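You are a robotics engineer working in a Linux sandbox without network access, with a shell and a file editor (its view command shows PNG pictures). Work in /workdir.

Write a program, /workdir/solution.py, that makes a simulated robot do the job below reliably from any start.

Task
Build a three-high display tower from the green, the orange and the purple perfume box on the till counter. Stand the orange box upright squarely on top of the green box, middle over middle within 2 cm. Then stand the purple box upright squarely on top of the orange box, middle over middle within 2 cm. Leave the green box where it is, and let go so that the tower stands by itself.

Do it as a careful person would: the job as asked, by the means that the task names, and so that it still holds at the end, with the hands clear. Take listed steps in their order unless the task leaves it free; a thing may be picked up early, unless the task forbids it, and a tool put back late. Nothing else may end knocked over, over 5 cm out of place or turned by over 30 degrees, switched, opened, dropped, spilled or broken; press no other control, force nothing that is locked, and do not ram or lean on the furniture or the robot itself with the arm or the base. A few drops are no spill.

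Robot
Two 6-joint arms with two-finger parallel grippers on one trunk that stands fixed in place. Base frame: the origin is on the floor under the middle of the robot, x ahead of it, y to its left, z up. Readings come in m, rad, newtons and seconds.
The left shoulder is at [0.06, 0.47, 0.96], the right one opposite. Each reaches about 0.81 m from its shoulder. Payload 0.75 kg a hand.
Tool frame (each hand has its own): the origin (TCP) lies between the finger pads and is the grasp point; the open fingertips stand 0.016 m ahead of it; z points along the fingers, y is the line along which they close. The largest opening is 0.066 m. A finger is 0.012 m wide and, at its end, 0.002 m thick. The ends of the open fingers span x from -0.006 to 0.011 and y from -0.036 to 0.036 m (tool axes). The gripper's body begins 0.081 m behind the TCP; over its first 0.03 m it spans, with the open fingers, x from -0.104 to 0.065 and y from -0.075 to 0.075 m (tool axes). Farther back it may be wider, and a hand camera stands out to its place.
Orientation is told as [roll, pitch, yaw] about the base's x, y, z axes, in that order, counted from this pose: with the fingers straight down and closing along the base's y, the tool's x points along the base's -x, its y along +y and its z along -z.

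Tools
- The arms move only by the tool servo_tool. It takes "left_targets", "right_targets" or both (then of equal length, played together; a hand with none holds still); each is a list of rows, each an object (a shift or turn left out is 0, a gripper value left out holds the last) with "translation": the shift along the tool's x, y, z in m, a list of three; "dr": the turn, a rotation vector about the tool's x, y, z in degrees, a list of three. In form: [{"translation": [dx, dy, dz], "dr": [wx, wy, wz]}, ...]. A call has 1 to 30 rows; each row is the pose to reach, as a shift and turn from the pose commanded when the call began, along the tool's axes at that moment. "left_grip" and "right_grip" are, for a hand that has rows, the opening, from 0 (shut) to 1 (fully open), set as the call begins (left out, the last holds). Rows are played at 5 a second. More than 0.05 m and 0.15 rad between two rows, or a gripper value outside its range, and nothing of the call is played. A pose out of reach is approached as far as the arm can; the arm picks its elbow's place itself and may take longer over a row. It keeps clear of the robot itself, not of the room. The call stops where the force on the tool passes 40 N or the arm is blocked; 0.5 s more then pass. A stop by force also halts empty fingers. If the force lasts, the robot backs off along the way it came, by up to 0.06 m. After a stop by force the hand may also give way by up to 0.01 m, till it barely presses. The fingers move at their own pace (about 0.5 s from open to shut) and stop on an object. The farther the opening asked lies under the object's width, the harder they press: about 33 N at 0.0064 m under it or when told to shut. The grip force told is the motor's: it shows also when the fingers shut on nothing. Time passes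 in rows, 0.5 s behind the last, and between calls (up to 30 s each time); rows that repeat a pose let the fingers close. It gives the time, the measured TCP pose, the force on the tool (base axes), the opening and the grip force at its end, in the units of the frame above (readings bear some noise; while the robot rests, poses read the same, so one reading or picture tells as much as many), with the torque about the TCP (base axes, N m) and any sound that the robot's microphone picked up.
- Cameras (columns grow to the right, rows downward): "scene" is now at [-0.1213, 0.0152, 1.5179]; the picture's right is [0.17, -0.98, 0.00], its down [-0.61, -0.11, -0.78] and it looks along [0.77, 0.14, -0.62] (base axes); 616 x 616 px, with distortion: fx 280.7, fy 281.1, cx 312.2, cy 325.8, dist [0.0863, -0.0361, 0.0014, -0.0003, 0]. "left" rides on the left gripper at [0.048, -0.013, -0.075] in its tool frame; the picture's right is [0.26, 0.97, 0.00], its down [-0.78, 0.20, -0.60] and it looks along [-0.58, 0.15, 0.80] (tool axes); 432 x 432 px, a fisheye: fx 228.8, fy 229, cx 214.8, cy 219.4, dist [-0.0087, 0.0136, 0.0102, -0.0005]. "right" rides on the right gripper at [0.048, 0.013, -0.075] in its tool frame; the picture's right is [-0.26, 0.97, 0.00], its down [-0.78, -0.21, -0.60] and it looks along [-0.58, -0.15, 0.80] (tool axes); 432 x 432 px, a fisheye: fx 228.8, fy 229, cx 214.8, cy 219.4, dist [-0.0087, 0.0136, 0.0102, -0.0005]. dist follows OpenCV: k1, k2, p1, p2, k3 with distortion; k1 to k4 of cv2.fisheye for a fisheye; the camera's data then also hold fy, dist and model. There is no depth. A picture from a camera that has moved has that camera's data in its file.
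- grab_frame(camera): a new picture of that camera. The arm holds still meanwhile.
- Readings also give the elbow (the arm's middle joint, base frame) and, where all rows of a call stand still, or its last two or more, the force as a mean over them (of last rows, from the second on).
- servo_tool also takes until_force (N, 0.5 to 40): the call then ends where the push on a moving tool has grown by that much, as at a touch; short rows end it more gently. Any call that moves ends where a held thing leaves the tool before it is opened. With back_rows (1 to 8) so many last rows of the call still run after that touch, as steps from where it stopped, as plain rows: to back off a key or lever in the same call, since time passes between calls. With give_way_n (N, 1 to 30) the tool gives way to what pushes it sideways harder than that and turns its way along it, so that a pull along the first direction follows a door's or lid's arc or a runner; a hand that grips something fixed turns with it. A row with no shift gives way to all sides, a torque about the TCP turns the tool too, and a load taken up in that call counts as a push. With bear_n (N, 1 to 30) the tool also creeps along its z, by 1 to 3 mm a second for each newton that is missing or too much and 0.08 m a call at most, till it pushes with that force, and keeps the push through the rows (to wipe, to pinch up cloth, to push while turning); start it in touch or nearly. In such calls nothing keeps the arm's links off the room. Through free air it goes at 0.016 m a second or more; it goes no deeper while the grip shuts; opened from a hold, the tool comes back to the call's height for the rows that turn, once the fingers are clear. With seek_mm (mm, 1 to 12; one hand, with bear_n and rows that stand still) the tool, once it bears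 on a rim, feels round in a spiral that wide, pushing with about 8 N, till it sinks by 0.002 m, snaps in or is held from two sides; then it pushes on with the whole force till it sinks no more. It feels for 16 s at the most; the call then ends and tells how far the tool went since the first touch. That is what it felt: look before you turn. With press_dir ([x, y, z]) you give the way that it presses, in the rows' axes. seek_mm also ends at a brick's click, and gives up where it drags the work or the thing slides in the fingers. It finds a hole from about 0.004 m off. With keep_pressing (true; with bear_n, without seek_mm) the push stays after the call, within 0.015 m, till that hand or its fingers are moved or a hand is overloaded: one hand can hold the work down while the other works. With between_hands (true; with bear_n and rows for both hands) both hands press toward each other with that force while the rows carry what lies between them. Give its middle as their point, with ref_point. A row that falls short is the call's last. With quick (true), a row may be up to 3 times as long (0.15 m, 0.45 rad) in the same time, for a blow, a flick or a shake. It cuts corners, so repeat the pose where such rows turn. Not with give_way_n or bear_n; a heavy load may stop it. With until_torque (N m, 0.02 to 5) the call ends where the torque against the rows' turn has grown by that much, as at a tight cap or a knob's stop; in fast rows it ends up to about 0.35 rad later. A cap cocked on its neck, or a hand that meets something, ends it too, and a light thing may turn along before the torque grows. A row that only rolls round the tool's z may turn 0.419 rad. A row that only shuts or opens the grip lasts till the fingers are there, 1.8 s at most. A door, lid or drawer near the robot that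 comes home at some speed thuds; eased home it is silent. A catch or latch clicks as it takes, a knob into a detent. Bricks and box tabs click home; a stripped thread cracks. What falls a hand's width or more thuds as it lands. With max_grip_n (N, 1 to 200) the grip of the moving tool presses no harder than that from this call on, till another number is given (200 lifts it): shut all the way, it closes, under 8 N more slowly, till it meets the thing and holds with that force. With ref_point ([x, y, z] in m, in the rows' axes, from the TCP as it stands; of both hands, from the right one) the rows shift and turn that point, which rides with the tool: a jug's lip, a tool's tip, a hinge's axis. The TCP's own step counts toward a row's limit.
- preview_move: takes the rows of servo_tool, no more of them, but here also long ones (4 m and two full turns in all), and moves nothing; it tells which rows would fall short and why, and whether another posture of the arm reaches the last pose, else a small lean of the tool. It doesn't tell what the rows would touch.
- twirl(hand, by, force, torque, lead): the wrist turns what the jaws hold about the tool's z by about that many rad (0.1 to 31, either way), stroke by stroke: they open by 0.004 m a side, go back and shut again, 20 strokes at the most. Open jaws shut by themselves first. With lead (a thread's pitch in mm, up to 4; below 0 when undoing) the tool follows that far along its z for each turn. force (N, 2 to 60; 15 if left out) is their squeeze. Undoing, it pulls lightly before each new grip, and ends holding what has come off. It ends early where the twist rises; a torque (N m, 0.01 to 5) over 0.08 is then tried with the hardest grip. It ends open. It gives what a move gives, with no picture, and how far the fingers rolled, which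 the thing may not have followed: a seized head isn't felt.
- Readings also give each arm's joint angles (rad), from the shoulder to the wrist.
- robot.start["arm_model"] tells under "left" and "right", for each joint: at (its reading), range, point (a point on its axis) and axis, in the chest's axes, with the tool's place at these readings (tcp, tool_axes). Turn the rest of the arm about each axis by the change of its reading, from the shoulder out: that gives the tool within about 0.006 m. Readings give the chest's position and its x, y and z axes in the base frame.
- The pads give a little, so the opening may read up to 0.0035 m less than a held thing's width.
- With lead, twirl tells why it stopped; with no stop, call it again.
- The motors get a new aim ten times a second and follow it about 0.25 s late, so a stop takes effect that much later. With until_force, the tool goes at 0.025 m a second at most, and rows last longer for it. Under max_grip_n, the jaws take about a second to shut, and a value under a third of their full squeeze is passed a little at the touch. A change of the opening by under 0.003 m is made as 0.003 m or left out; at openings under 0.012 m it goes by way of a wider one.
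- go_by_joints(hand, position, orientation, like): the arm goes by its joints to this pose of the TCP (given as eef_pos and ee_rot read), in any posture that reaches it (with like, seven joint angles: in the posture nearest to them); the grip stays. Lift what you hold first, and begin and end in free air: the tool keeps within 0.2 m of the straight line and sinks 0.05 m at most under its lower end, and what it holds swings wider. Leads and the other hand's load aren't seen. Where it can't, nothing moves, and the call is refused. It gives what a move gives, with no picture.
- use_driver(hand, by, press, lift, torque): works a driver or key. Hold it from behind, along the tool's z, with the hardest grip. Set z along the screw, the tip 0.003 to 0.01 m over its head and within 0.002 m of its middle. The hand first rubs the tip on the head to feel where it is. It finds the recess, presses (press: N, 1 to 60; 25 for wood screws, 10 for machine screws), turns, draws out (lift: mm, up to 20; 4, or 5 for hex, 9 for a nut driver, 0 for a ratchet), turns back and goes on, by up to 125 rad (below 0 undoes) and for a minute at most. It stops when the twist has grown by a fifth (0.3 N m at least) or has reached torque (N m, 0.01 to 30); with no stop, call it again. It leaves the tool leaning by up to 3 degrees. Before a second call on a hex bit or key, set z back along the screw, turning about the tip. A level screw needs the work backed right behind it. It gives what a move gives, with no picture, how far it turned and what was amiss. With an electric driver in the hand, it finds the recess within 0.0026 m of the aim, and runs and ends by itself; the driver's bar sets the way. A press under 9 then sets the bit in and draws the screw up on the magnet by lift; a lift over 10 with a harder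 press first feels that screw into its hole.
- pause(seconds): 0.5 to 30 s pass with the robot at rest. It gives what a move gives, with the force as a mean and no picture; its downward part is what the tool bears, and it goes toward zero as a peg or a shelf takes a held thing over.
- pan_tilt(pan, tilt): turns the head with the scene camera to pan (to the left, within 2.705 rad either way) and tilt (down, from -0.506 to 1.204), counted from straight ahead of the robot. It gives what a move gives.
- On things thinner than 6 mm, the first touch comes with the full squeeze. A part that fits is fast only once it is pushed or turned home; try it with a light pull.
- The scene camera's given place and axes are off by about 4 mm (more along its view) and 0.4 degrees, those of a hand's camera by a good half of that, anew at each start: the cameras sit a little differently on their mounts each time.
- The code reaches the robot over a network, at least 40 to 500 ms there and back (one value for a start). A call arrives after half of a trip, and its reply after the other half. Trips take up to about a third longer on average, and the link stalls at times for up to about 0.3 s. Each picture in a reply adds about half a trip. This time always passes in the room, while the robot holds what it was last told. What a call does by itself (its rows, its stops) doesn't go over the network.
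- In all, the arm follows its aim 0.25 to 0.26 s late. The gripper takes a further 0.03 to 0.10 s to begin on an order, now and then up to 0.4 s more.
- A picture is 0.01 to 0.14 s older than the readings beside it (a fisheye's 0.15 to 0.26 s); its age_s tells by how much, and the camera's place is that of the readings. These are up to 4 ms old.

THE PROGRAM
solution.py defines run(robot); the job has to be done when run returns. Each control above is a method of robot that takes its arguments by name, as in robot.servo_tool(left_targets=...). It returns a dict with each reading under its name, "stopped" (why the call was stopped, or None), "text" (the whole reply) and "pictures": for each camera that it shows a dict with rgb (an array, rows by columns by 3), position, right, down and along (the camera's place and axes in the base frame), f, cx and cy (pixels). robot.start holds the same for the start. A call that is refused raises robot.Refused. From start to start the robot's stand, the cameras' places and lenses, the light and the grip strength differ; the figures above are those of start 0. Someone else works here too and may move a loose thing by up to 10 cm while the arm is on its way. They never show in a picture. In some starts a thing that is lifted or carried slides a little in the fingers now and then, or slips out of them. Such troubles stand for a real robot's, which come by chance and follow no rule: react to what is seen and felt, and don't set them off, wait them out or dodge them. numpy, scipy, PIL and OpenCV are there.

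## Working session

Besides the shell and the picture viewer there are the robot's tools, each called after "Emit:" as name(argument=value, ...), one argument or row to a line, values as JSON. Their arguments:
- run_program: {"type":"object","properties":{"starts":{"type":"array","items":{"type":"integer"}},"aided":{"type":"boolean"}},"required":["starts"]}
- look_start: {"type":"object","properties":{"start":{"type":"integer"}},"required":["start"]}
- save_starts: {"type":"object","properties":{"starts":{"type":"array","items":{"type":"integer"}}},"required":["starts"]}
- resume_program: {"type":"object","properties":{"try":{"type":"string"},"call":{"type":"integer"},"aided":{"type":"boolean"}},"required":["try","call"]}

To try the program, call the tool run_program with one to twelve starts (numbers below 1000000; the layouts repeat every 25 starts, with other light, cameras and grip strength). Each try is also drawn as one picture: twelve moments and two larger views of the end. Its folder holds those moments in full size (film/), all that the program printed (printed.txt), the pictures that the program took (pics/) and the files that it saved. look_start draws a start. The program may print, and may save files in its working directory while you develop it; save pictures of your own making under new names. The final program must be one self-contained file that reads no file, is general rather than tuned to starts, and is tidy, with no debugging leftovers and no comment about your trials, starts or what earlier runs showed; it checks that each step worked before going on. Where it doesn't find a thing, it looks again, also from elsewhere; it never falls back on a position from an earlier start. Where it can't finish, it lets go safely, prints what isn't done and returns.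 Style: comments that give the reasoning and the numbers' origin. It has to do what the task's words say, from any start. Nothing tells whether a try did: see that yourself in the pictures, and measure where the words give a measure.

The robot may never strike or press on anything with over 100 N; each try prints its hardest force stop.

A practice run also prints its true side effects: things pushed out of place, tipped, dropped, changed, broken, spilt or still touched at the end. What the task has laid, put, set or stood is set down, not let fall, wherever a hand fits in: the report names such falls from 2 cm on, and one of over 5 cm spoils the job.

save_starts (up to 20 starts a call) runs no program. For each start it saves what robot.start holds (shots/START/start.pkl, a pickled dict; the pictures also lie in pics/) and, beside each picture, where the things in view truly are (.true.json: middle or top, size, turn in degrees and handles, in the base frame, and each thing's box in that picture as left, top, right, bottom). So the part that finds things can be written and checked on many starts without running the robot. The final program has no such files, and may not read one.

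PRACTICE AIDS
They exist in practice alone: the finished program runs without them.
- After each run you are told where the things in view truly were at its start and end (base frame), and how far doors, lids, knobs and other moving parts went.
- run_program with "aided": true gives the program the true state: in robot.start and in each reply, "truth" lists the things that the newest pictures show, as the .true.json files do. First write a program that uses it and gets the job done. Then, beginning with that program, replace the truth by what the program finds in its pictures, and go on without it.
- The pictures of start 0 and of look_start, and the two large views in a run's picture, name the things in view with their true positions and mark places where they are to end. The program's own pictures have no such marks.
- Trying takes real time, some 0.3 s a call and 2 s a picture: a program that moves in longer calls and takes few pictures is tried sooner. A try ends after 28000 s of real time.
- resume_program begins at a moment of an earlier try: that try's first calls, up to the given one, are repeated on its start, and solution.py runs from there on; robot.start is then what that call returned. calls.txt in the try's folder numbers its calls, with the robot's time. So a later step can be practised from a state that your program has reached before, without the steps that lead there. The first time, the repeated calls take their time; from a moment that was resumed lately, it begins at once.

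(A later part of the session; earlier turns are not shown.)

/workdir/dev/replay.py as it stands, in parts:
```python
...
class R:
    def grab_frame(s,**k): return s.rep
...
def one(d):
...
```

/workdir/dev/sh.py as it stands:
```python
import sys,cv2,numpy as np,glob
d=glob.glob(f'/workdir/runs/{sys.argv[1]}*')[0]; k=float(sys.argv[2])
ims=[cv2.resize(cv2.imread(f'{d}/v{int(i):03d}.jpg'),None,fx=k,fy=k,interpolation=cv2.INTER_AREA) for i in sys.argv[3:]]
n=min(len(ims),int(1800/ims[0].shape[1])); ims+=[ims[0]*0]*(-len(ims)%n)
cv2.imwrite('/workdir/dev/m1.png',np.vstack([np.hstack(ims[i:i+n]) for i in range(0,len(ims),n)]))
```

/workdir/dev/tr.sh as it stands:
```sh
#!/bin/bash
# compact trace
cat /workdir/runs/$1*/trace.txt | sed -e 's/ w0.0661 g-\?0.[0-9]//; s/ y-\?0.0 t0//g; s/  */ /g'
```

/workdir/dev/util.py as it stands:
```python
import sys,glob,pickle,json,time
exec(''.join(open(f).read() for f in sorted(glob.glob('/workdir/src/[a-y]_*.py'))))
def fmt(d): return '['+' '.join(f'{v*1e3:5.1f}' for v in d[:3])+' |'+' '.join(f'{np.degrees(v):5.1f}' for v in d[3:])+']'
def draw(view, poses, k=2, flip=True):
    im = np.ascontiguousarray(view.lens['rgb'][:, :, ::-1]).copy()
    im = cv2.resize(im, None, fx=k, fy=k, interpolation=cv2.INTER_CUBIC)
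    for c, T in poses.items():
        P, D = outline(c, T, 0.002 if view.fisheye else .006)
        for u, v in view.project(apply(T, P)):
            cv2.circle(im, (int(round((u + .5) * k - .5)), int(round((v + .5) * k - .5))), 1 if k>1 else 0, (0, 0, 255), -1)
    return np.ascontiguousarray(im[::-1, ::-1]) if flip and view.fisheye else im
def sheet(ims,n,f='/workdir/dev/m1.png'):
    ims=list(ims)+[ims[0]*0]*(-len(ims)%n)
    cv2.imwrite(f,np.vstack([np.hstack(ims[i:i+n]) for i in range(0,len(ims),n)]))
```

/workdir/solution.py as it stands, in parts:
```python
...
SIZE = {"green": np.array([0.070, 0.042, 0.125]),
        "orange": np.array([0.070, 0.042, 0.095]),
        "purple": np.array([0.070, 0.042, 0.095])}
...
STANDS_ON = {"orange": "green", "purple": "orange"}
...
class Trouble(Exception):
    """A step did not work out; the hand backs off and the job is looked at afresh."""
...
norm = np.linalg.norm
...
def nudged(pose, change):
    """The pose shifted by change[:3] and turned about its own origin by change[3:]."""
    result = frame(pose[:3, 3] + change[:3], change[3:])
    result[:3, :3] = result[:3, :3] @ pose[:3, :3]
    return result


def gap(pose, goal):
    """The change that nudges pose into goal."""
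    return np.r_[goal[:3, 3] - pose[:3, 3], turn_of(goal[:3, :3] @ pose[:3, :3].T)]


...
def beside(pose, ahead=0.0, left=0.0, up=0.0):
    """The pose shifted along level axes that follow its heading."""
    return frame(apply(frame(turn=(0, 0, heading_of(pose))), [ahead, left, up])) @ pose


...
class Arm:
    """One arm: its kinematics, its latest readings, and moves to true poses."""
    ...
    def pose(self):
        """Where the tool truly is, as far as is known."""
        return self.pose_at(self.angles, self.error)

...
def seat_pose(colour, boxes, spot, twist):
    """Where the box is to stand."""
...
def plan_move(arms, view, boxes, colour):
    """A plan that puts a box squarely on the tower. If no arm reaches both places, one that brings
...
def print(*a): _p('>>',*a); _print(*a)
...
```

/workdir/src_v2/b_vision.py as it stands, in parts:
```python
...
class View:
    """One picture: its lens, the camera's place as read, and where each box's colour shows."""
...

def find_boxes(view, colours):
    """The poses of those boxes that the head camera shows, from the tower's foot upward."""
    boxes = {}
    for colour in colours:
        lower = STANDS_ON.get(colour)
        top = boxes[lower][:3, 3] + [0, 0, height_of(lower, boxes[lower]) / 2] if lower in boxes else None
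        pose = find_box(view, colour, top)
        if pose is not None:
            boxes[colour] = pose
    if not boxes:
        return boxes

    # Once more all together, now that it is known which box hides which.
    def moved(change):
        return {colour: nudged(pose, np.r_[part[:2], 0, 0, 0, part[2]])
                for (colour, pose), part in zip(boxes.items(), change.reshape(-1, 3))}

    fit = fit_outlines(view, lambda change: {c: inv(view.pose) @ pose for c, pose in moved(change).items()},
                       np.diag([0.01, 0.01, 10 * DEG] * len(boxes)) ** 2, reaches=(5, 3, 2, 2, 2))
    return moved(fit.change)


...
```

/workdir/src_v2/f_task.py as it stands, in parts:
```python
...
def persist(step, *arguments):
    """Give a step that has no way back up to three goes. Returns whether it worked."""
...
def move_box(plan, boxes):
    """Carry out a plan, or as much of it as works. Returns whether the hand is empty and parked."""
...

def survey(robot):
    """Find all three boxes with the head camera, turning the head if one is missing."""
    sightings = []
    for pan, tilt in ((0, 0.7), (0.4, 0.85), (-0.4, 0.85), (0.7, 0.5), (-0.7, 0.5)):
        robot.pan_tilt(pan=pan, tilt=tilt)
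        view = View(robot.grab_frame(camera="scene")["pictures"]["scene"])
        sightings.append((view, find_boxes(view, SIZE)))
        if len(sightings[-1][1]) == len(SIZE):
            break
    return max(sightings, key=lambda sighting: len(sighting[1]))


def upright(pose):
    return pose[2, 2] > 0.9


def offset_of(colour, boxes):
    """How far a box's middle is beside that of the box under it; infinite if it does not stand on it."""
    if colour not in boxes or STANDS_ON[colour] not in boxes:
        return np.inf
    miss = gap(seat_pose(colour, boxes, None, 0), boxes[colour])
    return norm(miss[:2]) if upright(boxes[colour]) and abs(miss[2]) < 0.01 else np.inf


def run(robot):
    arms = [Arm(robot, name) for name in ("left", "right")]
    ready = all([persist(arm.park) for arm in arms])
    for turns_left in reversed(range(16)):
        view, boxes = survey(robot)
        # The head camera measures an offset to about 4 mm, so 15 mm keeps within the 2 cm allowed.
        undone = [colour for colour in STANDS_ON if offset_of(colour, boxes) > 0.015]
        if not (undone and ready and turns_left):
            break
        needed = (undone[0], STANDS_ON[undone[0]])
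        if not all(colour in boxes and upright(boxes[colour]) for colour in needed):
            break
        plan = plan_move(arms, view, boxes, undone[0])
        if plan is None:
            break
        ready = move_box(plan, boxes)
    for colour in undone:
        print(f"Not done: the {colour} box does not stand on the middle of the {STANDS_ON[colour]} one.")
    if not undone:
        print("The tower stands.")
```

```bash
cd /workdir && dev/tr.sh 011_start2 | cut -c1-170
```

```text
 truth (400,-180,947) (440,-40,962) (400,100,947)
survey 1 g[436.8 -37.8 962.5 | 0.0 0.0 -0.0] o[397.9 -178.2 947.5 | 0.0 0.0 -0.3] p[397.5 102.5 947.5 | 0.0 0.0 2.1]
>> SETUP purple [-12. -52.] -11
 move l [0.268 0.098 1.068] r0.441 miss [-0.5 -3.6 -7.0 | 1.0 0.6 0.3] t9.9 F16 w0.0659 g0.0 
look 2 err [-3.0 -2.4 2.7 | 2.0 -0.6 -2.2] s2 g83/83 o58/58 p163/163 
 move l [0.327 0.103 0.962] r0.388 miss [-0.5 -1.2 1.1 | -0.2 -0.1 -0.1] t13.0 F7 w0.0659 g0.0 
look 3 err [-3.7 -3.0 0.1 | 2.5 -0.4 -2.2] s1 g88/89 o0/0 p130/136 
 move l [0.393 0.103 0.95 ] r0.407 miss [-0.0 0.8 -1.4 | 0.5 0.0 -0.3] t16.5 F15 w0.0659 g0.1 
look 4 err [-4.2 -3.5 -0.6 | 2.6 -0.3 -2.0] s0 g61/61 o0/0 p117/120 
 call left 0 t19.7 F12 w0.0416 g21.4 
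 move l [0.393 0.102 0.976] r0.413 miss [0.2 2.0 -3.6 | -0.1 0.3 0.6] t21.7 F10 w0.0424 g0.1 
 truth (400,-180,947) (440,-40,962) (400,103,948 y1.0 t0)
look 5 err [-3.5 -4.4 0.4 | 2.6 -0.6 -2.0] s1 g73/73 o0/0 p82/84 pads[-6 -1 26] dip25.1
>> Starting over, as the purple box has slid in the fingers.
look 6 err [-3.4 -4.5 0.4 | 2.6 -0.7 -2.0] s0 g73/73 o0/0 p82/84 pads[-6 -1 26] dip24.8
 call left 1 t25.6 F9 w0.0656 g0.0 
 move l [0.328 0.101 0.988] r0.397 miss [-0.3 0.8 0.9 | -0.2 -0.2 0.1] t28.6 F18 w0.0656 g0.1 
 move l [0.258 0.101 1.1 ] r0.433 miss [-0.1 -0.2 -0.8 | 0.4 0.2 -0.1] t31.4 F9 w0.0656 g0.0 
 move l [0.3 0.47 1.22] r0.518 miss [-1.8 1.3 0.2 | 0.4 -0.7 0.4] t35.2 F17 w0.0656 g0.0 
SETUP DONE
 truth (400,-180,947) (440,-40,962) (400,103,947 y1.0 t0)
survey 7 g[437.0 -37.9 962.5 | 0.0 0.0 -0.2] o[397.7 -178.1 947.5 | 0.0 0.0 -0.3] p[398.0 105.1 947.5 | 0.0 0.0 2.2]
plan ('right', 'orange', 25, 0.028, 0, None, 0, -1, False)
 move r [ 0.268 -0.178 1.068] r0.371 miss [-0.5 -3.2 -0.9 | -0.4 0.1 -0.3] t44.3 F12 w0.0659 g0.1 
look 8 err [-0.7 0.9 8.0 | -3.7 -0.7 2.0] s3 g111/120 o156/156 p47/47 
plan ('right', 'orange', 25, 0.028, 0, None, 0, -1, False)
 move r [ 0.327 -0.18 0.962] r0.312 miss [0.6 1.3 -0.5 | -0.1 0.3 0.2] t47.6 F7 w0.0659 g0.0 
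look 9 err [-2.9 4.5 5.5 | -3.8 -1.0 2.3] s1 g81/84 o135/136 p0/0 
 move r [ 0.393 -0.18 0.95 ] r0.336 miss [0.2 -1.1 0.0 | -0.3 0.0 0.0] t51.2 F12 w0.0659 g0.1 
look 10 err [-1.3 4.2 4.2 | -4.2 -1.1 2.3] s1 g58/59 o112/122 p0/0 
 call right 0 t54.3 F12 w0.0416 g21.3 
 move r [ 0.396 -0.18 0.978] r0.344 miss [-0.8 -1.0 -3.5 | 0.1 0.4 -0.2] t56.3 F11 w0.0416 g20.7 
 truth (399,-180,972) (440,-40,962) (400,103,947 y1.0 t0)
look 11 err [-1.0 3.9 4.6 | -4.3 -1.3 2.2] s0 g72/72 o73/78 p0/0 pads[-5 -2 2] dip24.7
 move r [ 0.342 -0.101 0.978] r0.395 miss [-0.2 -0.9 -0.2 | -0.3 -0.2 -0.2] t59.1 F13 w0.0416 g21.0 
 truth (346,-101,972 y0.0 t2) (440,-40,962) (400,103,947 y1.0 t0)
look 12 err [-1.9 4.5 5.3 | -3.7 -1.6 2.4] s1 g54/54 o79/84 p54/54 pads[-5 -2 6] dip27.2
 move r [ 0.343 -0.101 1.079] r0.437 miss [-0.7 -0.3 -1.0 | 0.0 0.1 0.3] t61.9 F10 w0.0416 g20.4 
 truth (346,-102,1072 y0.0 t1) (440,-40,962) (400,103,947 y1.0 t0)
look 13 err [-1.1 1.9 6.9 | -4.1 -1.1 1.9] s1 g83/83 o81/83 p48/48 rel[-95.0 -62.1 1.0 | -0.1 0.8 0.1] pads[-5 -2 5] dip27.1
 move r [ 0.343 -0.102 1.113] r0.454 miss [0.3 0.7 -0.7 | -0.2 0.1 -0.2] t64.0 F10 w0.0416 g21.2 
 truth (347,-102,1105 y0.0 t1) (440,-40,962) (400,103,947 y1.0 t0)
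look 14 err [-0.7 1.1 7.1 | -4.0 -1.1 1.8] s0 g73/73 o79/82 p18/18 rel[-94.4 -61.8 34.7 | -0.2 0.7 -0.0] pads[-5 -2 6] dip27.3
 move r [ 0.434 -0.047 1.112] r0.518 miss [-1.6 -0.7 0.2 | -0.2 0.2 -0.1] t66.9 F20 w0.0416 g20.8 
 truth (436,-46,1104 y0.0 t3) (440,-40,962) (400,103,947 y1.0 t0)
look 15 err [-0.7 -1.3 7.0 | -4.5 -1.0 1.8] s1 g2/16 o83/83 p0/0 rel[-5.0 -9.5 33.8 | 2.5 -1.2 0.1] pads[-5 -2 6] dip27.3
 move r [ 0.437 -0.042 1.088] r0.520 miss [1.6 -0.3 0.1 | 0.4 -0.3 0.0] t69.2 F19 w0.0416 g20.9 
 truth (441,-39,1079 y0.0 t2) (440,-40,962) (400,103,947 y1.0 t0)
look 16 err [2.9 0.2 7.6 | -4.4 -1.3 2.1] s3 g10/16 o83/83 p0/0 rel[4.5 -0.9 9.9 | 1.5 -1.1 0.0] pads[-5 -2 7] dip27.3
 lower 17 mrad sunk 7.0 lead -6 t71.3 F14 w0.0416 g20.8 
 lower 9 mrad sunk 0.0 lead -2 t72.5 F19 w0.0416 g21.1 
 truth (443,-35,1073 y0.0 t1) (440,-40,962) (400,103,947 y1.0 t0)
look 17 err [3.0 0.4 7.5 | -4.4 -1.3 2.1] s0 g12/19 o83/83 p0/0 rel[6.5 2.7 3.1 | 0.6 -0.5 0.2] pads[-5 -2 6] dip26.8
 call right 1 t75.8 F13 w0.0656 g0.0 
 move r [ 0.379 -0.037 1.093] r0.503 miss [-0.7 -1.0 -4.4 | -0.5 0.2 -0.3] t78.7 F20 w0.0656 g0.1 
 move r [ 0.308 -0.039 1.1 ] r0.491 miss [0.2 -0.4 0.9 | 0.3 0.1 -0.0] t80.7 F18 w0.0656 g0.1 
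 move r [ 0.3 -0.47 1.22] r0.518 miss [-2.4 -0.3 2.7 | -0.3 -0.8 0.1] t84.7 F16 w0.0656 g0.0 
 truth (443,-34,1072) (440,-40,963) (400,103,947 y1.0 t0)
survey 18 g[440.2 -37.8 962.5 | 0.0 0.0 0.6] o[440.6 -32.9 1072.5 | 0.0 0.0 -0.2] p[398.1 105.3 947.5 | 0.0 0.0 3.1]
plan ('right', 'purple', 25, 0.028, 3, None, 0, 1, False)
 move r [0.272 0.069 1.068] r0.545 miss [1.1 0.3 -12.3 | -1.6 0.2 -0.6] t93.5 F10 w0.0656 g0.1 
look 19 err [-2.1 -0.0 8.1 | -3.3 -1.2 3.0] s1 g73/76 o4/4 p148/154 rel[1.3 6.2 0.1 | 0.0 -0.0 0.0]
plan ('right', 'purple', 25, 0.028, 6, None, 0, 1, False)
 move r [0.328 0.098 0.962] r0.559 miss [-0.3 1.2 -1.5 | -0.1 0.3 0.5] t96.6 F22 w0.0656 g0.0 
look 20 err [-5.8 3.4 5.9 | -3.6 -1.3 2.2] s2 g79/80 o5/7 p132/136 rel[1.6 6.2 0.2 | 0.0 -0.0 0.6]
 move r [0.327 0.098 0.962] r0.559 miss [0.1 1.0 -2.9 | -0.1 -0.0 -0.3] t98.4 F8 w0.0656 g0.1 
 move r [0.392 0.106 0.95 ] r0.579 miss [-0.7 0.2 3.1 | 0.3 0.1 -0.2] t101.4 F23 w0.0656 g0.1 
look 21 err [-4.8 3.2 4.9 | -3.9 -1.5 2.2] s1 g52/52 o0/25 p112/120 rel[1.5 6.3 0.1 | 0.0 -0.0 0.5]
 call right 0 t104.8 F12 w0.0418 g20.9 
 move r [0.395 0.106 0.98 ] r0.584 miss [-0.1 -1.1 -13.2 | -1.0 0.3 -0.2] t106.8 F11 w0.0418 g21.4 
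 truth (443,-34,1072) (440,-40,963) (401,105,962 y4.0 t1)
look 22 err [-4.9 2.9 4.3 | -3.8 -1.5 2.1] s1 g62/62 o0/24 p79/80 pads[-6 -2 4] dip25.3
 move r [0.342 0.026 0.979] r0.510 miss [-0.2 -0.1 3.7 | 0.2 -0.3 0.2] t109.9 F22 w0.0429 g21.2 
 truth (443,-34,1072) (440,-40,963) (358,27,957 y7.0 t5)
look 23 err [-4.6 3.7 5.2 | -3.8 -1.3 2.2] s1 g46/46 o50/54 p63/84 pads[-19 2 50] dip24.1
>> Starting over, as the purple box has slid in the fingers.
look 24 err [-4.6 3.6 5.3 | -3.8 -1.2 2.2] s0 g46/46 o51/52 p73/85 pads[-19 2 60] dip23.9
 call right 1 t114.0 F14 w0.0659 g0.0 
 move r [0.276 0.022 1. ] r0.501 miss [-1.0 0.1 1.5 | 0.2 0.4 0.2] t117.0 F20 w0.0659 g0.1 
 move r [0.205 0.02 1.1 ] r0.532 miss [0.5 -0.8 0.8 | -0.2 -0.4 -0.4] t119.5 F6 w0.0659 g0.0 
 move r [ 0.3 -0.47 1.22] r0.517 miss [-2.9 0.3 3.5 | -0.0 -1.2 0.3] t124.1 F17 w0.0659 g0.0 
 truth (443,-34,1072) (440,-40,963) (358,30,947 y6.0 t0)
survey 25 g[440.1 -39.4 962.5 | 0.0 0.0 -1.8] o[440.7 -32.9 1072.5 | 0.0 0.0 -0.2] p[355.5 31.9 947.5 | 0.0 0.0 6.5]
plan ('right', 'purple', 25, 0.028, 0, None, 0, 1, False)
 move r [0.226 0.017 1.068] r0.518 miss [-2.0 3.5 -9.4 | -1.4 0.2 0.1] t132.8 F19 w0.0659 g0.0 
look 26 err [-5.1 0.8 9.0 | -3.3 -0.7 2.3] s1 g74/74 o108/108 p163/163 rel[4.5 5.7 0.2 | 0.0 -0.0 1.8]
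plan ('right', 'purple', 25, 0.028, 0, None, 0, 1, False)
 move r [0.283 0.023 0.962] r0.481 miss [-1.0 -0.1 -0.5 | 0.2 0.1 0.3] t135.9 F5 w0.0659 g0.0 
look 27 err [-7.2 4.6 5.9 | -3.6 -1.3 1.9] s2 g42/43 o64/64 p130/136 rel[3.0 6.2 0.5 | 0.0 -0.0 1.7]
 move r [0.348 0.032 0.95 ] r0.498 miss [0.4 0.4 0.2 | -0.2 -0.3 0.2] t139.5 F13 w0.0659 g0.1 
look 28 err [-5.8 3.9 5.4 | -3.6 -1.3 2.1] s1 g36/36 o47/49 p113/120 rel[2.9 6.2 0.5 | -0.0 0.0 1.7]
 call right 0 t142.7 F19 w0.0416 g21.0 
 move r [0.351 0.032 0.977] r0.504 miss [-1.2 -1.5 -8.6 | -0.5 0.3 -0.4] t144.8 F11 w0.0416 g21.4 
 truth (443,-34,1072) (440,-40,963) (358,31,966 y6.0 t1)
look 29 err [-5.4 3.7 5.3 | -3.6 -1.1 2.1] s1 g45/45 o20/20 p79/79 pads[-6 -1 2] dip24.7
 move r [0.341 0.025 0.977] r0.514 miss [0.3 0.2 4.8 | 0.5 0.1 0.2] t146.8 F20 w0.0416 g20.7 
 truth (443,-34,1072) (440,-40,963) (349,24,980)
look 30 err [-4.9 3.6 5.6 | -3.7 -0.8 2.0] s0 g38/38 o0/15 p73/78 pads[-6 -1 2] dip24.3
 call right None t150.0 F3 w0.0 g16.3 stopped in row 6 (right hand): the held thing left the tool; the commanded pose is now the measured one 
 move r [0.342 0.025 1.17 ] r0.581 miss [0.5 -0.1 -103.5 | -0.1 -0.0 -0.3] t150.0 F3 w0.0 g16.3 stopped in row 6 (right hand): the held thing left the tool; the commanded
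>> Starting over, as the right arm was stopped in row 6 (right hand): the held thing left the tool; the commanded pose is now the measured one.
 call right 1 t152.8 F4 w0.0659 g0.0 
 move r [0.276 0.024 1.078] r0.532 miss [0.3 0.4 -4.0 | -0.5 -0.2 0.1] t155.8 F21 w0.0659 g0.1 
 move r [0.206 0.024 1.1 ] r0.540 miss [-0.8 -0.4 1.1 | -0.1 -0.5 -0.1] t158.0 F7 w0.0659 g0.1 
 move r [ 0.3 -0.47 1.22] r0.516 miss [0.4 -3.2 -0.0 | 2.0 -0.7 0.5] t162.6 F17 w0.0659 g0.1 
 truth (443,-34,1072) (440,-40,963) (354,23,947)
survey 31 g[439.4 -39.2 962.5 | 0.0 0.0 -1.9] o[440.7 -32.9 1072.5 | 0.0 0.0 -0.1] p[351.6 24.7 947.5 | 0.0 0.0 0.8]
plan ('right', 'purple', 25, 0.028, 0, None, 0, 1, False)
 move r [0.222 0.023 1.068] r0.537 miss [-1.4 2.5 -10.5 | -1.1 0.3 0.1] t171.4 F20 w0.0659 g0.0 
look 32 err [-5.3 0.8 8.7 | -3.3 -0.5 1.8] s1 g62/65 o108/109 p163/163 rel[4.4 5.7 -0.2 | -0.0 -0.0 1.8]
plan ('right', 'purple', 25, 0.028, 0, None, 0, 1, False)
 move r [0.279 0.023 0.962] r0.498 miss [-0.0 0.2 0.9 | 0.3 -0.0 -0.1] t174.4 F4 w0.0659 g0.0 
look 33 err [-7.4 4.7 5.3 | -3.6 -1.0 1.8] s3 g49/51 o80/80 p132/136 rel[2.4 6.3 0.3 | -0.0 -0.0 1.5]
 move r [0.345 0.025 0.95 ] r0.508 miss [-0.7 -0.1 -0.1 | -0.1 -0.2 0.2] t178.1 F18 w0.0659 g0.0 
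look 34 err [-6.6 4.3 5.0 | -3.8 -1.0 2.0] s1 g26/26 o65/65 p119/121 rel[2.5 6.5 0.3 | -0.0 -0.0 1.6]
 call right 0 t181.2 F19 w0.0416 g20.6 
 move r [0.345 0.026 0.977] r0.514 miss [-0.1 -1.1 -6.3 | -0.4 0.2 -0.5] t183.2 F9 w0.0416 g20.8 
 truth (443,-34,1072) (440,-40,963) (356,25,948 y1.0 t0)
look 35 err [-5.6 3.9 5.7 | -3.8 -1.1 1.9] s1 g36/36 o55/55 p81/83 pads[-8 -2 24] dip24.6
>> Starting over, as the purple box has slid in the fingers.
look 36 err [-5.4 3.8 5.9 | -3.8 -1.1 1.9] s0 g37/37 o55/55 p79/83 pads[-8 -2 24] dip24.4
 call right 1 t187.2 F8 w0.0656 g0.1 
 move r [0.28 0.024 0.985] r0.505 miss [-0.6 0.1 1.4 | 0.2 0.1 0.3] t190.2 F15 w0.0656 g0.1 
 move r [0.21 0.023 1.1 ] r0.539 miss [1.0 -0.3 0.6 | -0.0 -0.2 -0.6] t192.9 F8 w0.0656 g0.0 
 move r [ 0.3 -0.47 1.22] r0.515 miss [-3.2 0.6 2.4 | -0.0 -0.8 0.0] t197.5 F16 w0.0656 g0.0 
 truth (443,-34,1072) (440,-40,963) (356,24,947 y1.0 t0)
survey 37 g[440.3 -41.1 962.5 | 0.0 0.0 -4.6] o[440.8 -32.9 1072.5 | 0.0 0.0 -0.2] p[352.8 26.2 947.5 | 0.0 0.0 1.4]
plan ('right', 'purple', 25, 0.028, 0, None, 0, 1, False)
 move r [0.223 0.023 1.068] r0.536 miss [-0.6 2.6 -9.4 | -1.3 0.4 0.1] t206.3 F18 w0.0656 g0.1 
look 38 err [-5.6 1.1 8.7 | -3.3 -0.4 1.6] s2 g66/66 o109/109 p163/163 rel[5.0 5.8 0.1 | -0.0 -0.0 2.6]
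plan ('right', 'purple', 25, 0.028, 0, None, 0, 1, False)
 move r [0.28 0.024 0.962] r0.498 miss [-1.2 0.3 -0.5 | -0.0 -0.2 -0.0] t209.3 F6 w0.0656 g0.1 
look 39 err [-7.2 4.0 5.8 | -3.6 -0.9 1.4] s2 g48/48 o80/80 p132/136 rel[3.2 6.3 0.5 | -0.0 -0.0 2.2]
 move r [0.346 0.025 0.95 ] r0.509 miss [-0.2 0.2 -0.6 | -0.3 -0.1 0.1] t212.8 F16 w0.0656 g0.1 
look 40 err [-6.1 3.4 5.3 | -3.6 -0.9 1.6] s1 g26/26 o61/61 p119/120 rel[2.9 6.5 0.5 | -0.0 -0.0 2.2]
 call right 0 t216.0 F11 w0.0416 g21.1 
 move r [0.347 0.026 0.976] r0.514 miss [-0.5 -1.5 -7.7 | -0.5 0.4 -0.2] t218.0 F11 w0.0416 g21.0 
 truth (443,-34,1072) (440,-40,963) (356,25,966 y1.0 t1)
look 41 err [-6.1 2.2 5.3 | -3.7 -0.8 1.5] s1 g35/35 o22/22 p76/77 pads[-6 -2 1] dip24.6
 move r [0.341 0.024 0.977] r0.513 miss [0.2 0.4 -0.1 | 0.1 0.2 -0.1] t219.8 F11 w0.0416 g21.3 
 truth (443,-34,1072) (440,-40,963) (349,25,976 y1.0 t0)
look 42 err [-5.9 2.8 5.8 | -3.8 -0.9 1.6] s1 g37/37 o15/15 p76/77 pads[-7 -2 1] dip24.3
 move r [0.34 0.024 1.169] r0.581 miss [-1.4 -1.9 3.9 | 0.0 0.2 -0.1] t223.6 F29 w0.0416 g21.5 
 truth (443,-34,1072) (440,-40,963) (348,23,1165 y1.0 t4)
look 43 err [-5.4 -1.1 6.1 | -3.8 -1.1 0.7] s1 g28/40 o71/71 p73/82 rel[-95.5 58.3 0.4 | 0.1 -2.8 -0.1] pads[-6 -1 6] dip26.8
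 move r [0.34 0.023 1.21 ] r0.601 miss [-0.4 -0.3 0.8 | 0.3 -0.2 0.1] t225.7 F30 w0.0416 g21.3 
 truth (443,-34,1072) (440,-40,963) (348,24,1201 y1.0 t4)
look 44 err [-5.6 -2.4 4.9 | -3.9 -0.9 0.3] s0 g13/17 o61/61 p82/85 rel[-95.7 59.4 34.8 | 0.2 -4.2 0.9] pads[-6 -2 8] dip28.1
 move r [ 0.43 -0.049 1.209] r0.571 miss [2.0 2.2 -1.9 | -0.4 0.0 -0.0] t228.7 F22 w0.0416 g20.8 
 truth (443,-34,1072) (440,-40,963) (440,-46,1197 y0.0 t3)
look 45 err [-5.0 -2.5 4.9 | -4.3 -1.1 1.0] s0 g0/0 o19/19 p85/85 rel[-4.0 -11.4 30.2 | 2.6 -2.1 0.1] pads[-6 -2 9] dip28.7
 move r [ 0.435 -0.04 1.186] r0.574 miss [-0.7 -2.7 4.6 | 0.2 -0.4 -0.0] t231.1 F28 w0.0416 g21.2 
 truth (443,-34,1072) (440,-40,963) (442,-41,1181 y0.0 t1)
look 46 err [-4.1 -2.4 5.1 | -4.3 -0.9 1.1] s0 g0/0 o21/21 p85/85 rel[-1.3 -5.7 14.5 | 1.1 -0.8 0.0] pads[-6 -2 8] dip28.9
 move r [ 0.435 -0.04 1.184] r0.574 miss [-0.1 -1.9 2.9 | 0.3 -0.0 -0.1] t233.1 F6 w0.0416 g21.2 
 lower 19 mrad sunk 8.8 lead 3 t234.7 F19 w0.0416 g21.5 
 lower 9 mrad sunk 1.8 lead 2 t235.9 F23 w0.0416 g20.7 
 truth (444,-34,1073) (440,-40,963) (444,-36,1168 y-1.0 t0)
look 47 err [-4.5 -2.8 5.5 | -4.4 -0.8 1.0] s0 g0/0 o18/18 p85/85 rel[0.8 -1.3 0.5 | -0.6 -0.3 -0.6] pads[-5 -2 8] dip29.2
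 call right 1 t239.1 F12 w0.0656 g0.1 
 move r [ 0.371 -0.036 1.185] r0.561 miss [1.3 1.7 -4.0 | -0.6 -0.3 -0.0] t242.1 F24 w0.0656 g0.1 
 move r [ 0.302 -0.033 1.181] r0.548 miss [-0.5 -0.8 0.3 | 0.0 0.2 0.0] t244.0 F22 w0.0656 g0.1 
 move r [ 0.3 -0.47 1.22] r0.515 miss [-1.8 -0.5 2.8 | -0.2 -1.0 -0.2] t248.2 F15 w0.0656 g0.1 
 truth (443,-34,1072) (440,-40,962) (443,-36,1167 y-1.0 t0)
survey 48 g[440.3 -39.7 962.5 | 0.0 0.0 -2.5] o[441.4 -35.9 1072.5 | 0.0 0.0 -5.9] p[440.2 -34.7 1167.5 | 0.0 0.0 -1.1]
>> The tower stands.
```

```bash
cd /workdir && dev/tr.sh 011_start3 | head -20 | cut -c1-170; ls runs/011_start3*; cat runs/011_start2*/calls.txt | head -5
```

```text
 truth (500,-130,947) (540,10,962) (500,150,947)
survey 1 g[539.2 9.7 962.5 | 0.0 0.0 1.1] o[500.0 -131.6 947.5 | 0.0 0.0 -1.8] p[498.8 149.4 947.5 | 0.0 0.0 1.5]
>> SETUP green [18. 30.] 6
 move l [0.409 0.007 1.082] r0.555 miss [1.1 -1.4 -12.0 | 1.0 0.9 0.1] t9.0 F27 w0.066 g0.1 
look 2 err [1.3 -2.6 14.7 | 2.2 -5.1 -0.4] s5 g171/175 o139/139 p146/146 
 move l [0.47 0.012 0.962] r0.519 miss [-0.2 -2.1 0.9 | -0.0 -0.2 -0.0] t11.9 F7 w0.066 g0.1 
look 3 err [-2.0 -14.2 12.9 | 2.6 -5.1 -1.7] s5 g145/166 o62/62 p56/56 
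 move l [0.469 0.013 0.962] r0.516 miss [1.0 -0.5 -5.2 | 0.0 0.1 0.3] t13.6 F24 w0.066 g0.1 
 move l [0.535 0.014 0.95 ] r0.546 miss [-0.8 1.0 4.2 | -0.0 0.0 -0.3] t16.5 F25 w0.066 g0.0 
look 4 err [-2.2 -13.9 11.9 | 3.0 -5.1 -1.4] s1 g0/151 o0/0 p31/31 
>> Starting over, as the hand camera does not show the green box where it should be.
 move l [0.469 0.014 0.966] r0.514 miss [1.0 -0.9 -2.3 | -0.0 0.0 -0.0] t19.9 F24 w0.066 g0.0 
 move l [0.35 0.011 1.1 ] r0.519 miss [1.2 2.8 1.4 | -0.3 -0.1 0.5] t23.2 F7 w0.066 g0.1 
 move l [0.3 0.47 1.22] r0.522 miss [-1.7 -0.6 2.0 | 0.2 -0.8 -0.5] t27.3 F21 w0.066 g0.1 
SETUP DONE
survey 5 g[539.0 9.8 962.5 | 0.0 0.0 1.3] o[500.1 -131.4 947.5 | 0.0 0.0 -1.6] p[498.7 149.6 947.5 | 0.0 0.0 1.5]
plan ('right', 'orange', 20, 0.028, 0, None, 0, -1, False)
 move r [ 0.37 -0.128 1.068] r0.437 miss [-0.9 3.6 -7.2 | -0.5 0.8 -0.5] t36.0 F15 w0.066 g0.1 
look 6 err [-1.8 -5.7 -0.6 | 0.7 2.3 -1.9] s2 g101/110 o162/162 p35/35 
plan ('right', 'orange', 15, 0.028, 0, None, 0, -1, False)
calls.txt
film
film.png
log.pkl
pics
printed.txt
solution.py
trace.txt
v001.jpg
v002.jpg
v003.jpg
v004.jpg
v005.jpg
v006.jpg
v007.jpg
v008.jpg
v009.jpg
v010.jpg
v011.jpg
v012.jpg
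v013.jpg
v014.jpg
v015.jpg
v016.jpg
v017.jpg
v018.jpg
v019.jpg
v020.jpg
v021.jpg
v022.jpg
v023.jpg
v024.jpg
v025.jpg
v026.jpg
v027.jpg
v028.jpg
v029.jpg
v030.jpg
v031.jpg
v032.jpg
v033.jpg
v034.jpg
v035.jpg
v036.jpg
v037.jpg
v038.jpg
v039.jpg
v040.jpg
1 1.2 s go_by_joints
2 3.2 s go_by_joints
3 4.5 s pan_tilt
4 4.8 s grab_frame
5 9.9 s servo_tool
```

```bash
cd /workdir && python3 dev/sh.py 011_start3 0.5 3 4 && cat dev/replay.py | head -60
```

```text
# replays a log through the tracker and the survey; compares with the truth if the run was aided
import sys,re,pickle,glob
exec(open('/workdir/dev/util.py').read())
from multiprocessing import Pool
_fo=fit_outlines; L={}
def fit_outlines(*a,**k):
    L['fit']=_fo(*a,**k); return L['fit']
class R:
    def grab_frame(s,**k): return s.rep
def truth(rep,last):
    T=[t for t in rep.get('truth',[]) if 'perf' in t['name']]; out=dict(last)
    if len(T)==3 and not last:
        T.sort(key=lambda t:t['centre'][1]); return {c:np.array(t['centre'])+[0,0,.0005] for c,t in zip(('orange','green','purple'),T)}
    if len(T)==3:
        rest=[t for t in T if t['size'][2]<.11]; g=[t for t in T if t['size'][2]>.11]
        if len(g)!=1: return out
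        out['green']=np.array(g[0]['centre'])+[0,0,.0005]; P=[np.array(t['centre'])+[0,0,.0005] for t in rest]
        d=lambda P:min(norm(P[0]-last['orange']),norm(P[1]-last['purple']))
        if d(P[::-1])<d(P): P=P[::-1]
        out['orange'],out['purple']=P
    return out
def one(d):
    o=[d.split('/')[-1]]
    start,log=pickle.load(open(d+'/log.pkl','rb'))
    r=R(); r.start=start; arms={n:Arm(r,n) for n in('left','right')}; tr=None; T=truth(start,{})
    for n,k,rep in log:
        if n in('servo_tool','go_by_joints'):
            for a in arms.values():
                b=a.told_pose; a.note(rep); a.travel+=norm(gap(b,a.told_pose)*np.r_[1,1,1,.2,.2,.2])
            if tr and n=='servo_tool':
                g=k.get(tr.arm.name+'_grip')
                if g==0 and tr.arm.opening>.03: tr.hold(min(tr.boxes,key=lambda c:norm(tr.boxes[c][:3,3]-tr.arm.pose[:3,3])))
                if g==1 and tr.held: tr.hold(None)
        if n!='grab_frame': continue
        T=truth(rep,T)
        if k['camera']=='scene':
            B=find_boxes(View(rep['pictures']['scene']),SIZE); tr=None; W=B; s='survey '+' '.join(c[0]+str(np.round(p[:3,3]*1e3).astype(int)) for c,p in B.items())
        else:
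            tr=tr or Tracker(arms[k['camera']],B); r.rep=rep; before=tr.arm.pose; sh=tr.look(); W=tr.all_boxes(); f=L['fit']
            s='  look jump'+fmt(gap(before,tr.arm.pose))+' s%2.0f '%f.surprise+' '.join(f'{c[0]}{f.matched[c]}/{f.expected[c]}' for c in f.matched if f.expected[c])+(' H' if tr.held else '')
        for c,l in STANDS_ON.items():
            if c in W and l in W and W[c][2,3]>1.04 and (tr is None or c==max(W,key=lambda c:W[c][2,3])):
                rel=W[c][:3,3]-W[l][:3,3]
                s+=f' {c[0]}-relerr'+str(np.round((rel-(T[c]-T[l]))*1e3).astype(int)) if T else f' {c[0]}-rel'+str(np.round(rel*1e3).astype(int))
        o.append(s)
    return '\n'.join(re.sub(' +',' ',l) for l in o)
if __name__=='__main__':
    ds=[d for n in sys.argv[1:] for d in sorted(glob.glob(f'/workdir/runs/{n}'))]
    with Pool(4) as p: print('\n'.join(p.map(one,ds)))
```

View /workdir/dev/m1.png

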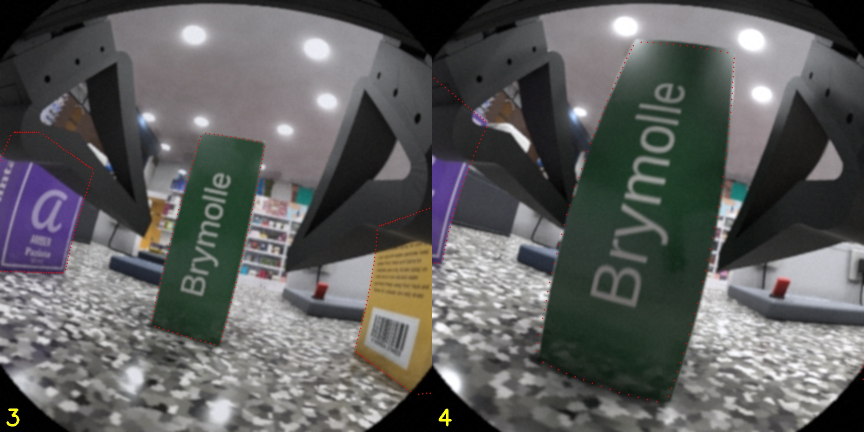

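```bash
cd /workdir && python3 - <<'E'
import re
p='src/f_task.py'; s=open(p).read()
i=s.index('def survey(robot):')
s=s[:i]+'''def upright(pose):
    return pose[2, 2] > 0.9


def survey(robot):
    """Find all three boxes with the head camera, turning the head if one is not seen standing."""
    sightings = []
    for pan, tilt in ((0, 0.7), (0.4, 0.85), (-0.4, 0.85), (0.7, 0.5), (-0.7, 0.5)):
        robot.pan_tilt(pan=pan, tilt=tilt)
        view = View(robot.grab_frame(camera="scene")["pictures"]["scene"])
        boxes = find_boxes(view)
        if sum(map(upright, boxes.values())) == len(SIZE):
            return view, boxes
        sightings.append((view, boxes))
    return max(sightings, key=lambda sighting: len(sighting[1]))


def offset_of(colour, boxes):
    """How far a box's middle is beside that of the box under it; infinite if it does not stand on it."""
    if colour not in boxes or STANDS_ON[colour] not in boxes:
        return np.inf
    miss = gap(seat_pose(colour, boxes, None, 0), boxes[colour])
    return norm(miss[:2]) if upright(boxes[colour]) and abs(miss[2]) < 0.01 else np.inf


def next_plan(arms, view, boxes, colour):
    """The plan for the box whose turn it is; Trouble says why there is none."""
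    for needed in (STANDS_ON[colour], colour):
        if needed not in boxes:
            raise Trouble(f"the {needed} box is nowhere to be seen")
        if not upright(boxes[needed]):
            raise Trouble(f"the {needed} box lies on its side")
    for upper, lower in STANDS_ON.items():
        if lower == colour and np.isfinite(offset_of(upper, boxes)):
            raise Trouble(f"moving the {colour} box would bring down the {upper} one")
    plan = plan_move(arms, view, boxes, colour)
    if plan is None:
        raise Trouble(f"no arm has a clear way to bring the {colour} box to the tower")
    return plan


def run(robot):
    arms = [Arm(robot, name) for name in ("left", "right")]
    parked = all([persist(arm.park) for arm in arms])
    # Each turn starts from what is seen, so a box that has slipped or been moved is simply taken
    # again. The job itself takes two turns; the others are for such mishaps.
    for turns_left in reversed(range(16)):
        view, boxes = survey(robot)
        # The head camera measures an offset to about 4 mm, so 15 mm keeps within the 2 cm allowed.
        undone = [colour for colour in STANDS_ON if offset_of(colour, boxes) > 0.015]
        if not (undone and parked and turns_left):
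            break
        try:
            plan = next_plan(arms, view, boxes, undone[0])
        except Trouble as trouble:
            print(f"Giving up, as {trouble}.")
            break
        parked = move_box(plan, boxes)
    for colour, lower in STANDS_ON.items():
        if colour in undone:
            print(f"Not done: the {colour} box does not stand on the middle of the {lower} one.")
        else:
            print(f"The {colour} box stands on the {lower} one, {offset_of(colour, boxes) * 1000:.0f} mm off its middle.")
'''
open(p,'w').write(s)
p='src/b_vision.py'; s=open(p).read()
s=s.replace('def find_boxes(view, colours):','def find_boxes(view):').replace('    for colour in colours:\n        lower = STANDS_ON.get','    for colour in SIZE:\n        lower = STANDS_ON.get')
open(p,'w').write(s)
E
sed -i 's/find_boxes(\(.*\),SIZE)/find_boxes(\1)/' dev/replay.py dev/t3.py; grep -n find_boxes dev/*.py
cat > dev/fault_tail.py <<'E'

# ---- scenario: injected faults, chosen per start
_job=_run
def _run(robot):
    global pick_up, touch_down, seat_pose, survey
    rng=np.random.default_rng(int(robot.start['pictures']['scene']['f']*1000))
    kind=KINDS[int(rng.integers(len(KINDS)))]; c=str(rng.choice(['orange','purple'])); st=[1]
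    a=rng.uniform(0,2*np.pi); d=rng.uniform(.02,.10); sh=np.array([d*np.cos(a),d*np.sin(a),0,0,0,0])
    if kind=='green_late':
        sh[0]=-abs(sh[0])*.5; real=pick_up
        def pick_up(t,p):
            real(t,p)
            if st: st.pop(); t.boxes['green']=nudged(t.boxes['green'],sh)
    if kind=='green_early':
        real=survey
        def survey(r):
            v,b=real(r)
            if st: st.pop(); b['green']=nudged(b['green'],sh)
            return v,b
    if kind=='abort':
        real=touch_down
        def touch_down(t,s):
            if st and t.held==c: st.pop(); raise Trouble('INJECTED')
            return real(t,s)
    if kind=='offset':
        real=set_down
        def sd(t,s,tr):
            if st and t.held==c: st.pop(); return real(t,lambda:beside(s(),ahead=-.021,left=.006),tr)
            return real(t,s,tr)
        globals()['set_down']=sd
    print('FAULT',kind,c,np.round(sh[:2]*1e3))
    _job(robot)
E
python3 - <<'E'
import pickle,glob,numpy as np
K=['green_late','green_early','abort','offset']
for s in range(0,25):
    try: st=pickle.load(open(f'/workdir/shots/{s}/start.pkl','rb'))
    except Exception: continue
    rng=np.random.default_rng(int(st['pictures']['scene']['f']*1000))
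    k=K[int(rng.integers(4))]; c=rng.choice(['orange','purple']); a=rng.uniform(0,2*np.pi); d=rng.uniform(.02,.1)
    print(s,k,c,round(d*np.cos(a)*1e3),round(d*np.sin(a)*1e3),end='; ')
E
./build.sh && (echo "KINDS=['green_late','green_early','abort','offset']"; cat dev/fault_tail.py) >> solution.py
```

```text
dev/replay.py:37:            B=find_boxes(View(rep['pictures']['scene'])); tr=None; W=B; s='survey '+' '.join(c[0]+str(np.round(p[:3,3]*1e3).astype(int)) for c,p in B.items())
dev/t3.py:6:    t0=time.time(); v=View(d['pictures']['scene']); B=find_boxes(v)
dev/t3.py:17:    d=pickle.load(open(f'shots/{s}/start.pkl','rb')); rec.clear(); find_boxes(View(d['pictures']['scene']))
dev/t4.py:5:print(*[c[0]+fmt(gap(np.eye(4),T)) for c,T in find_boxes(v,SIZE).items()],sep='\n')
dev/t4.py:11:    v=View(r.start['pictures']['scene']); B=find_boxes(v,SIZE)
0 green_late purple -38 22; 1 green_early orange -57 40; 2 abort purple -11 -46; 3 offset purple 13 22; 4 green_early orange 53 48; 5 green_late orange -41 9; 6 offset purple -16 20; 7 offset orange -61 16; 8 abort orange -10 64; 9 green_late purple -64 -50; 10 abort orange -51 4; 11 green_early orange 67 -23; 12 abort purple 38 -12; 13 offset purple 55 57; 14 offset purple 56 -23; 15 offset purple -97 -19; 16 green_early orange 20 -13; 17 green_late orange -37 -24; 18 abort purple 46 -23; 19 abort purple -35 84; 20 offset orange -68 12; 21 offset orange 28 -38; 22 green_early purple 37 -56; 23 abort purple 36 -62; 24 green_early orange -35 -22; 
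```

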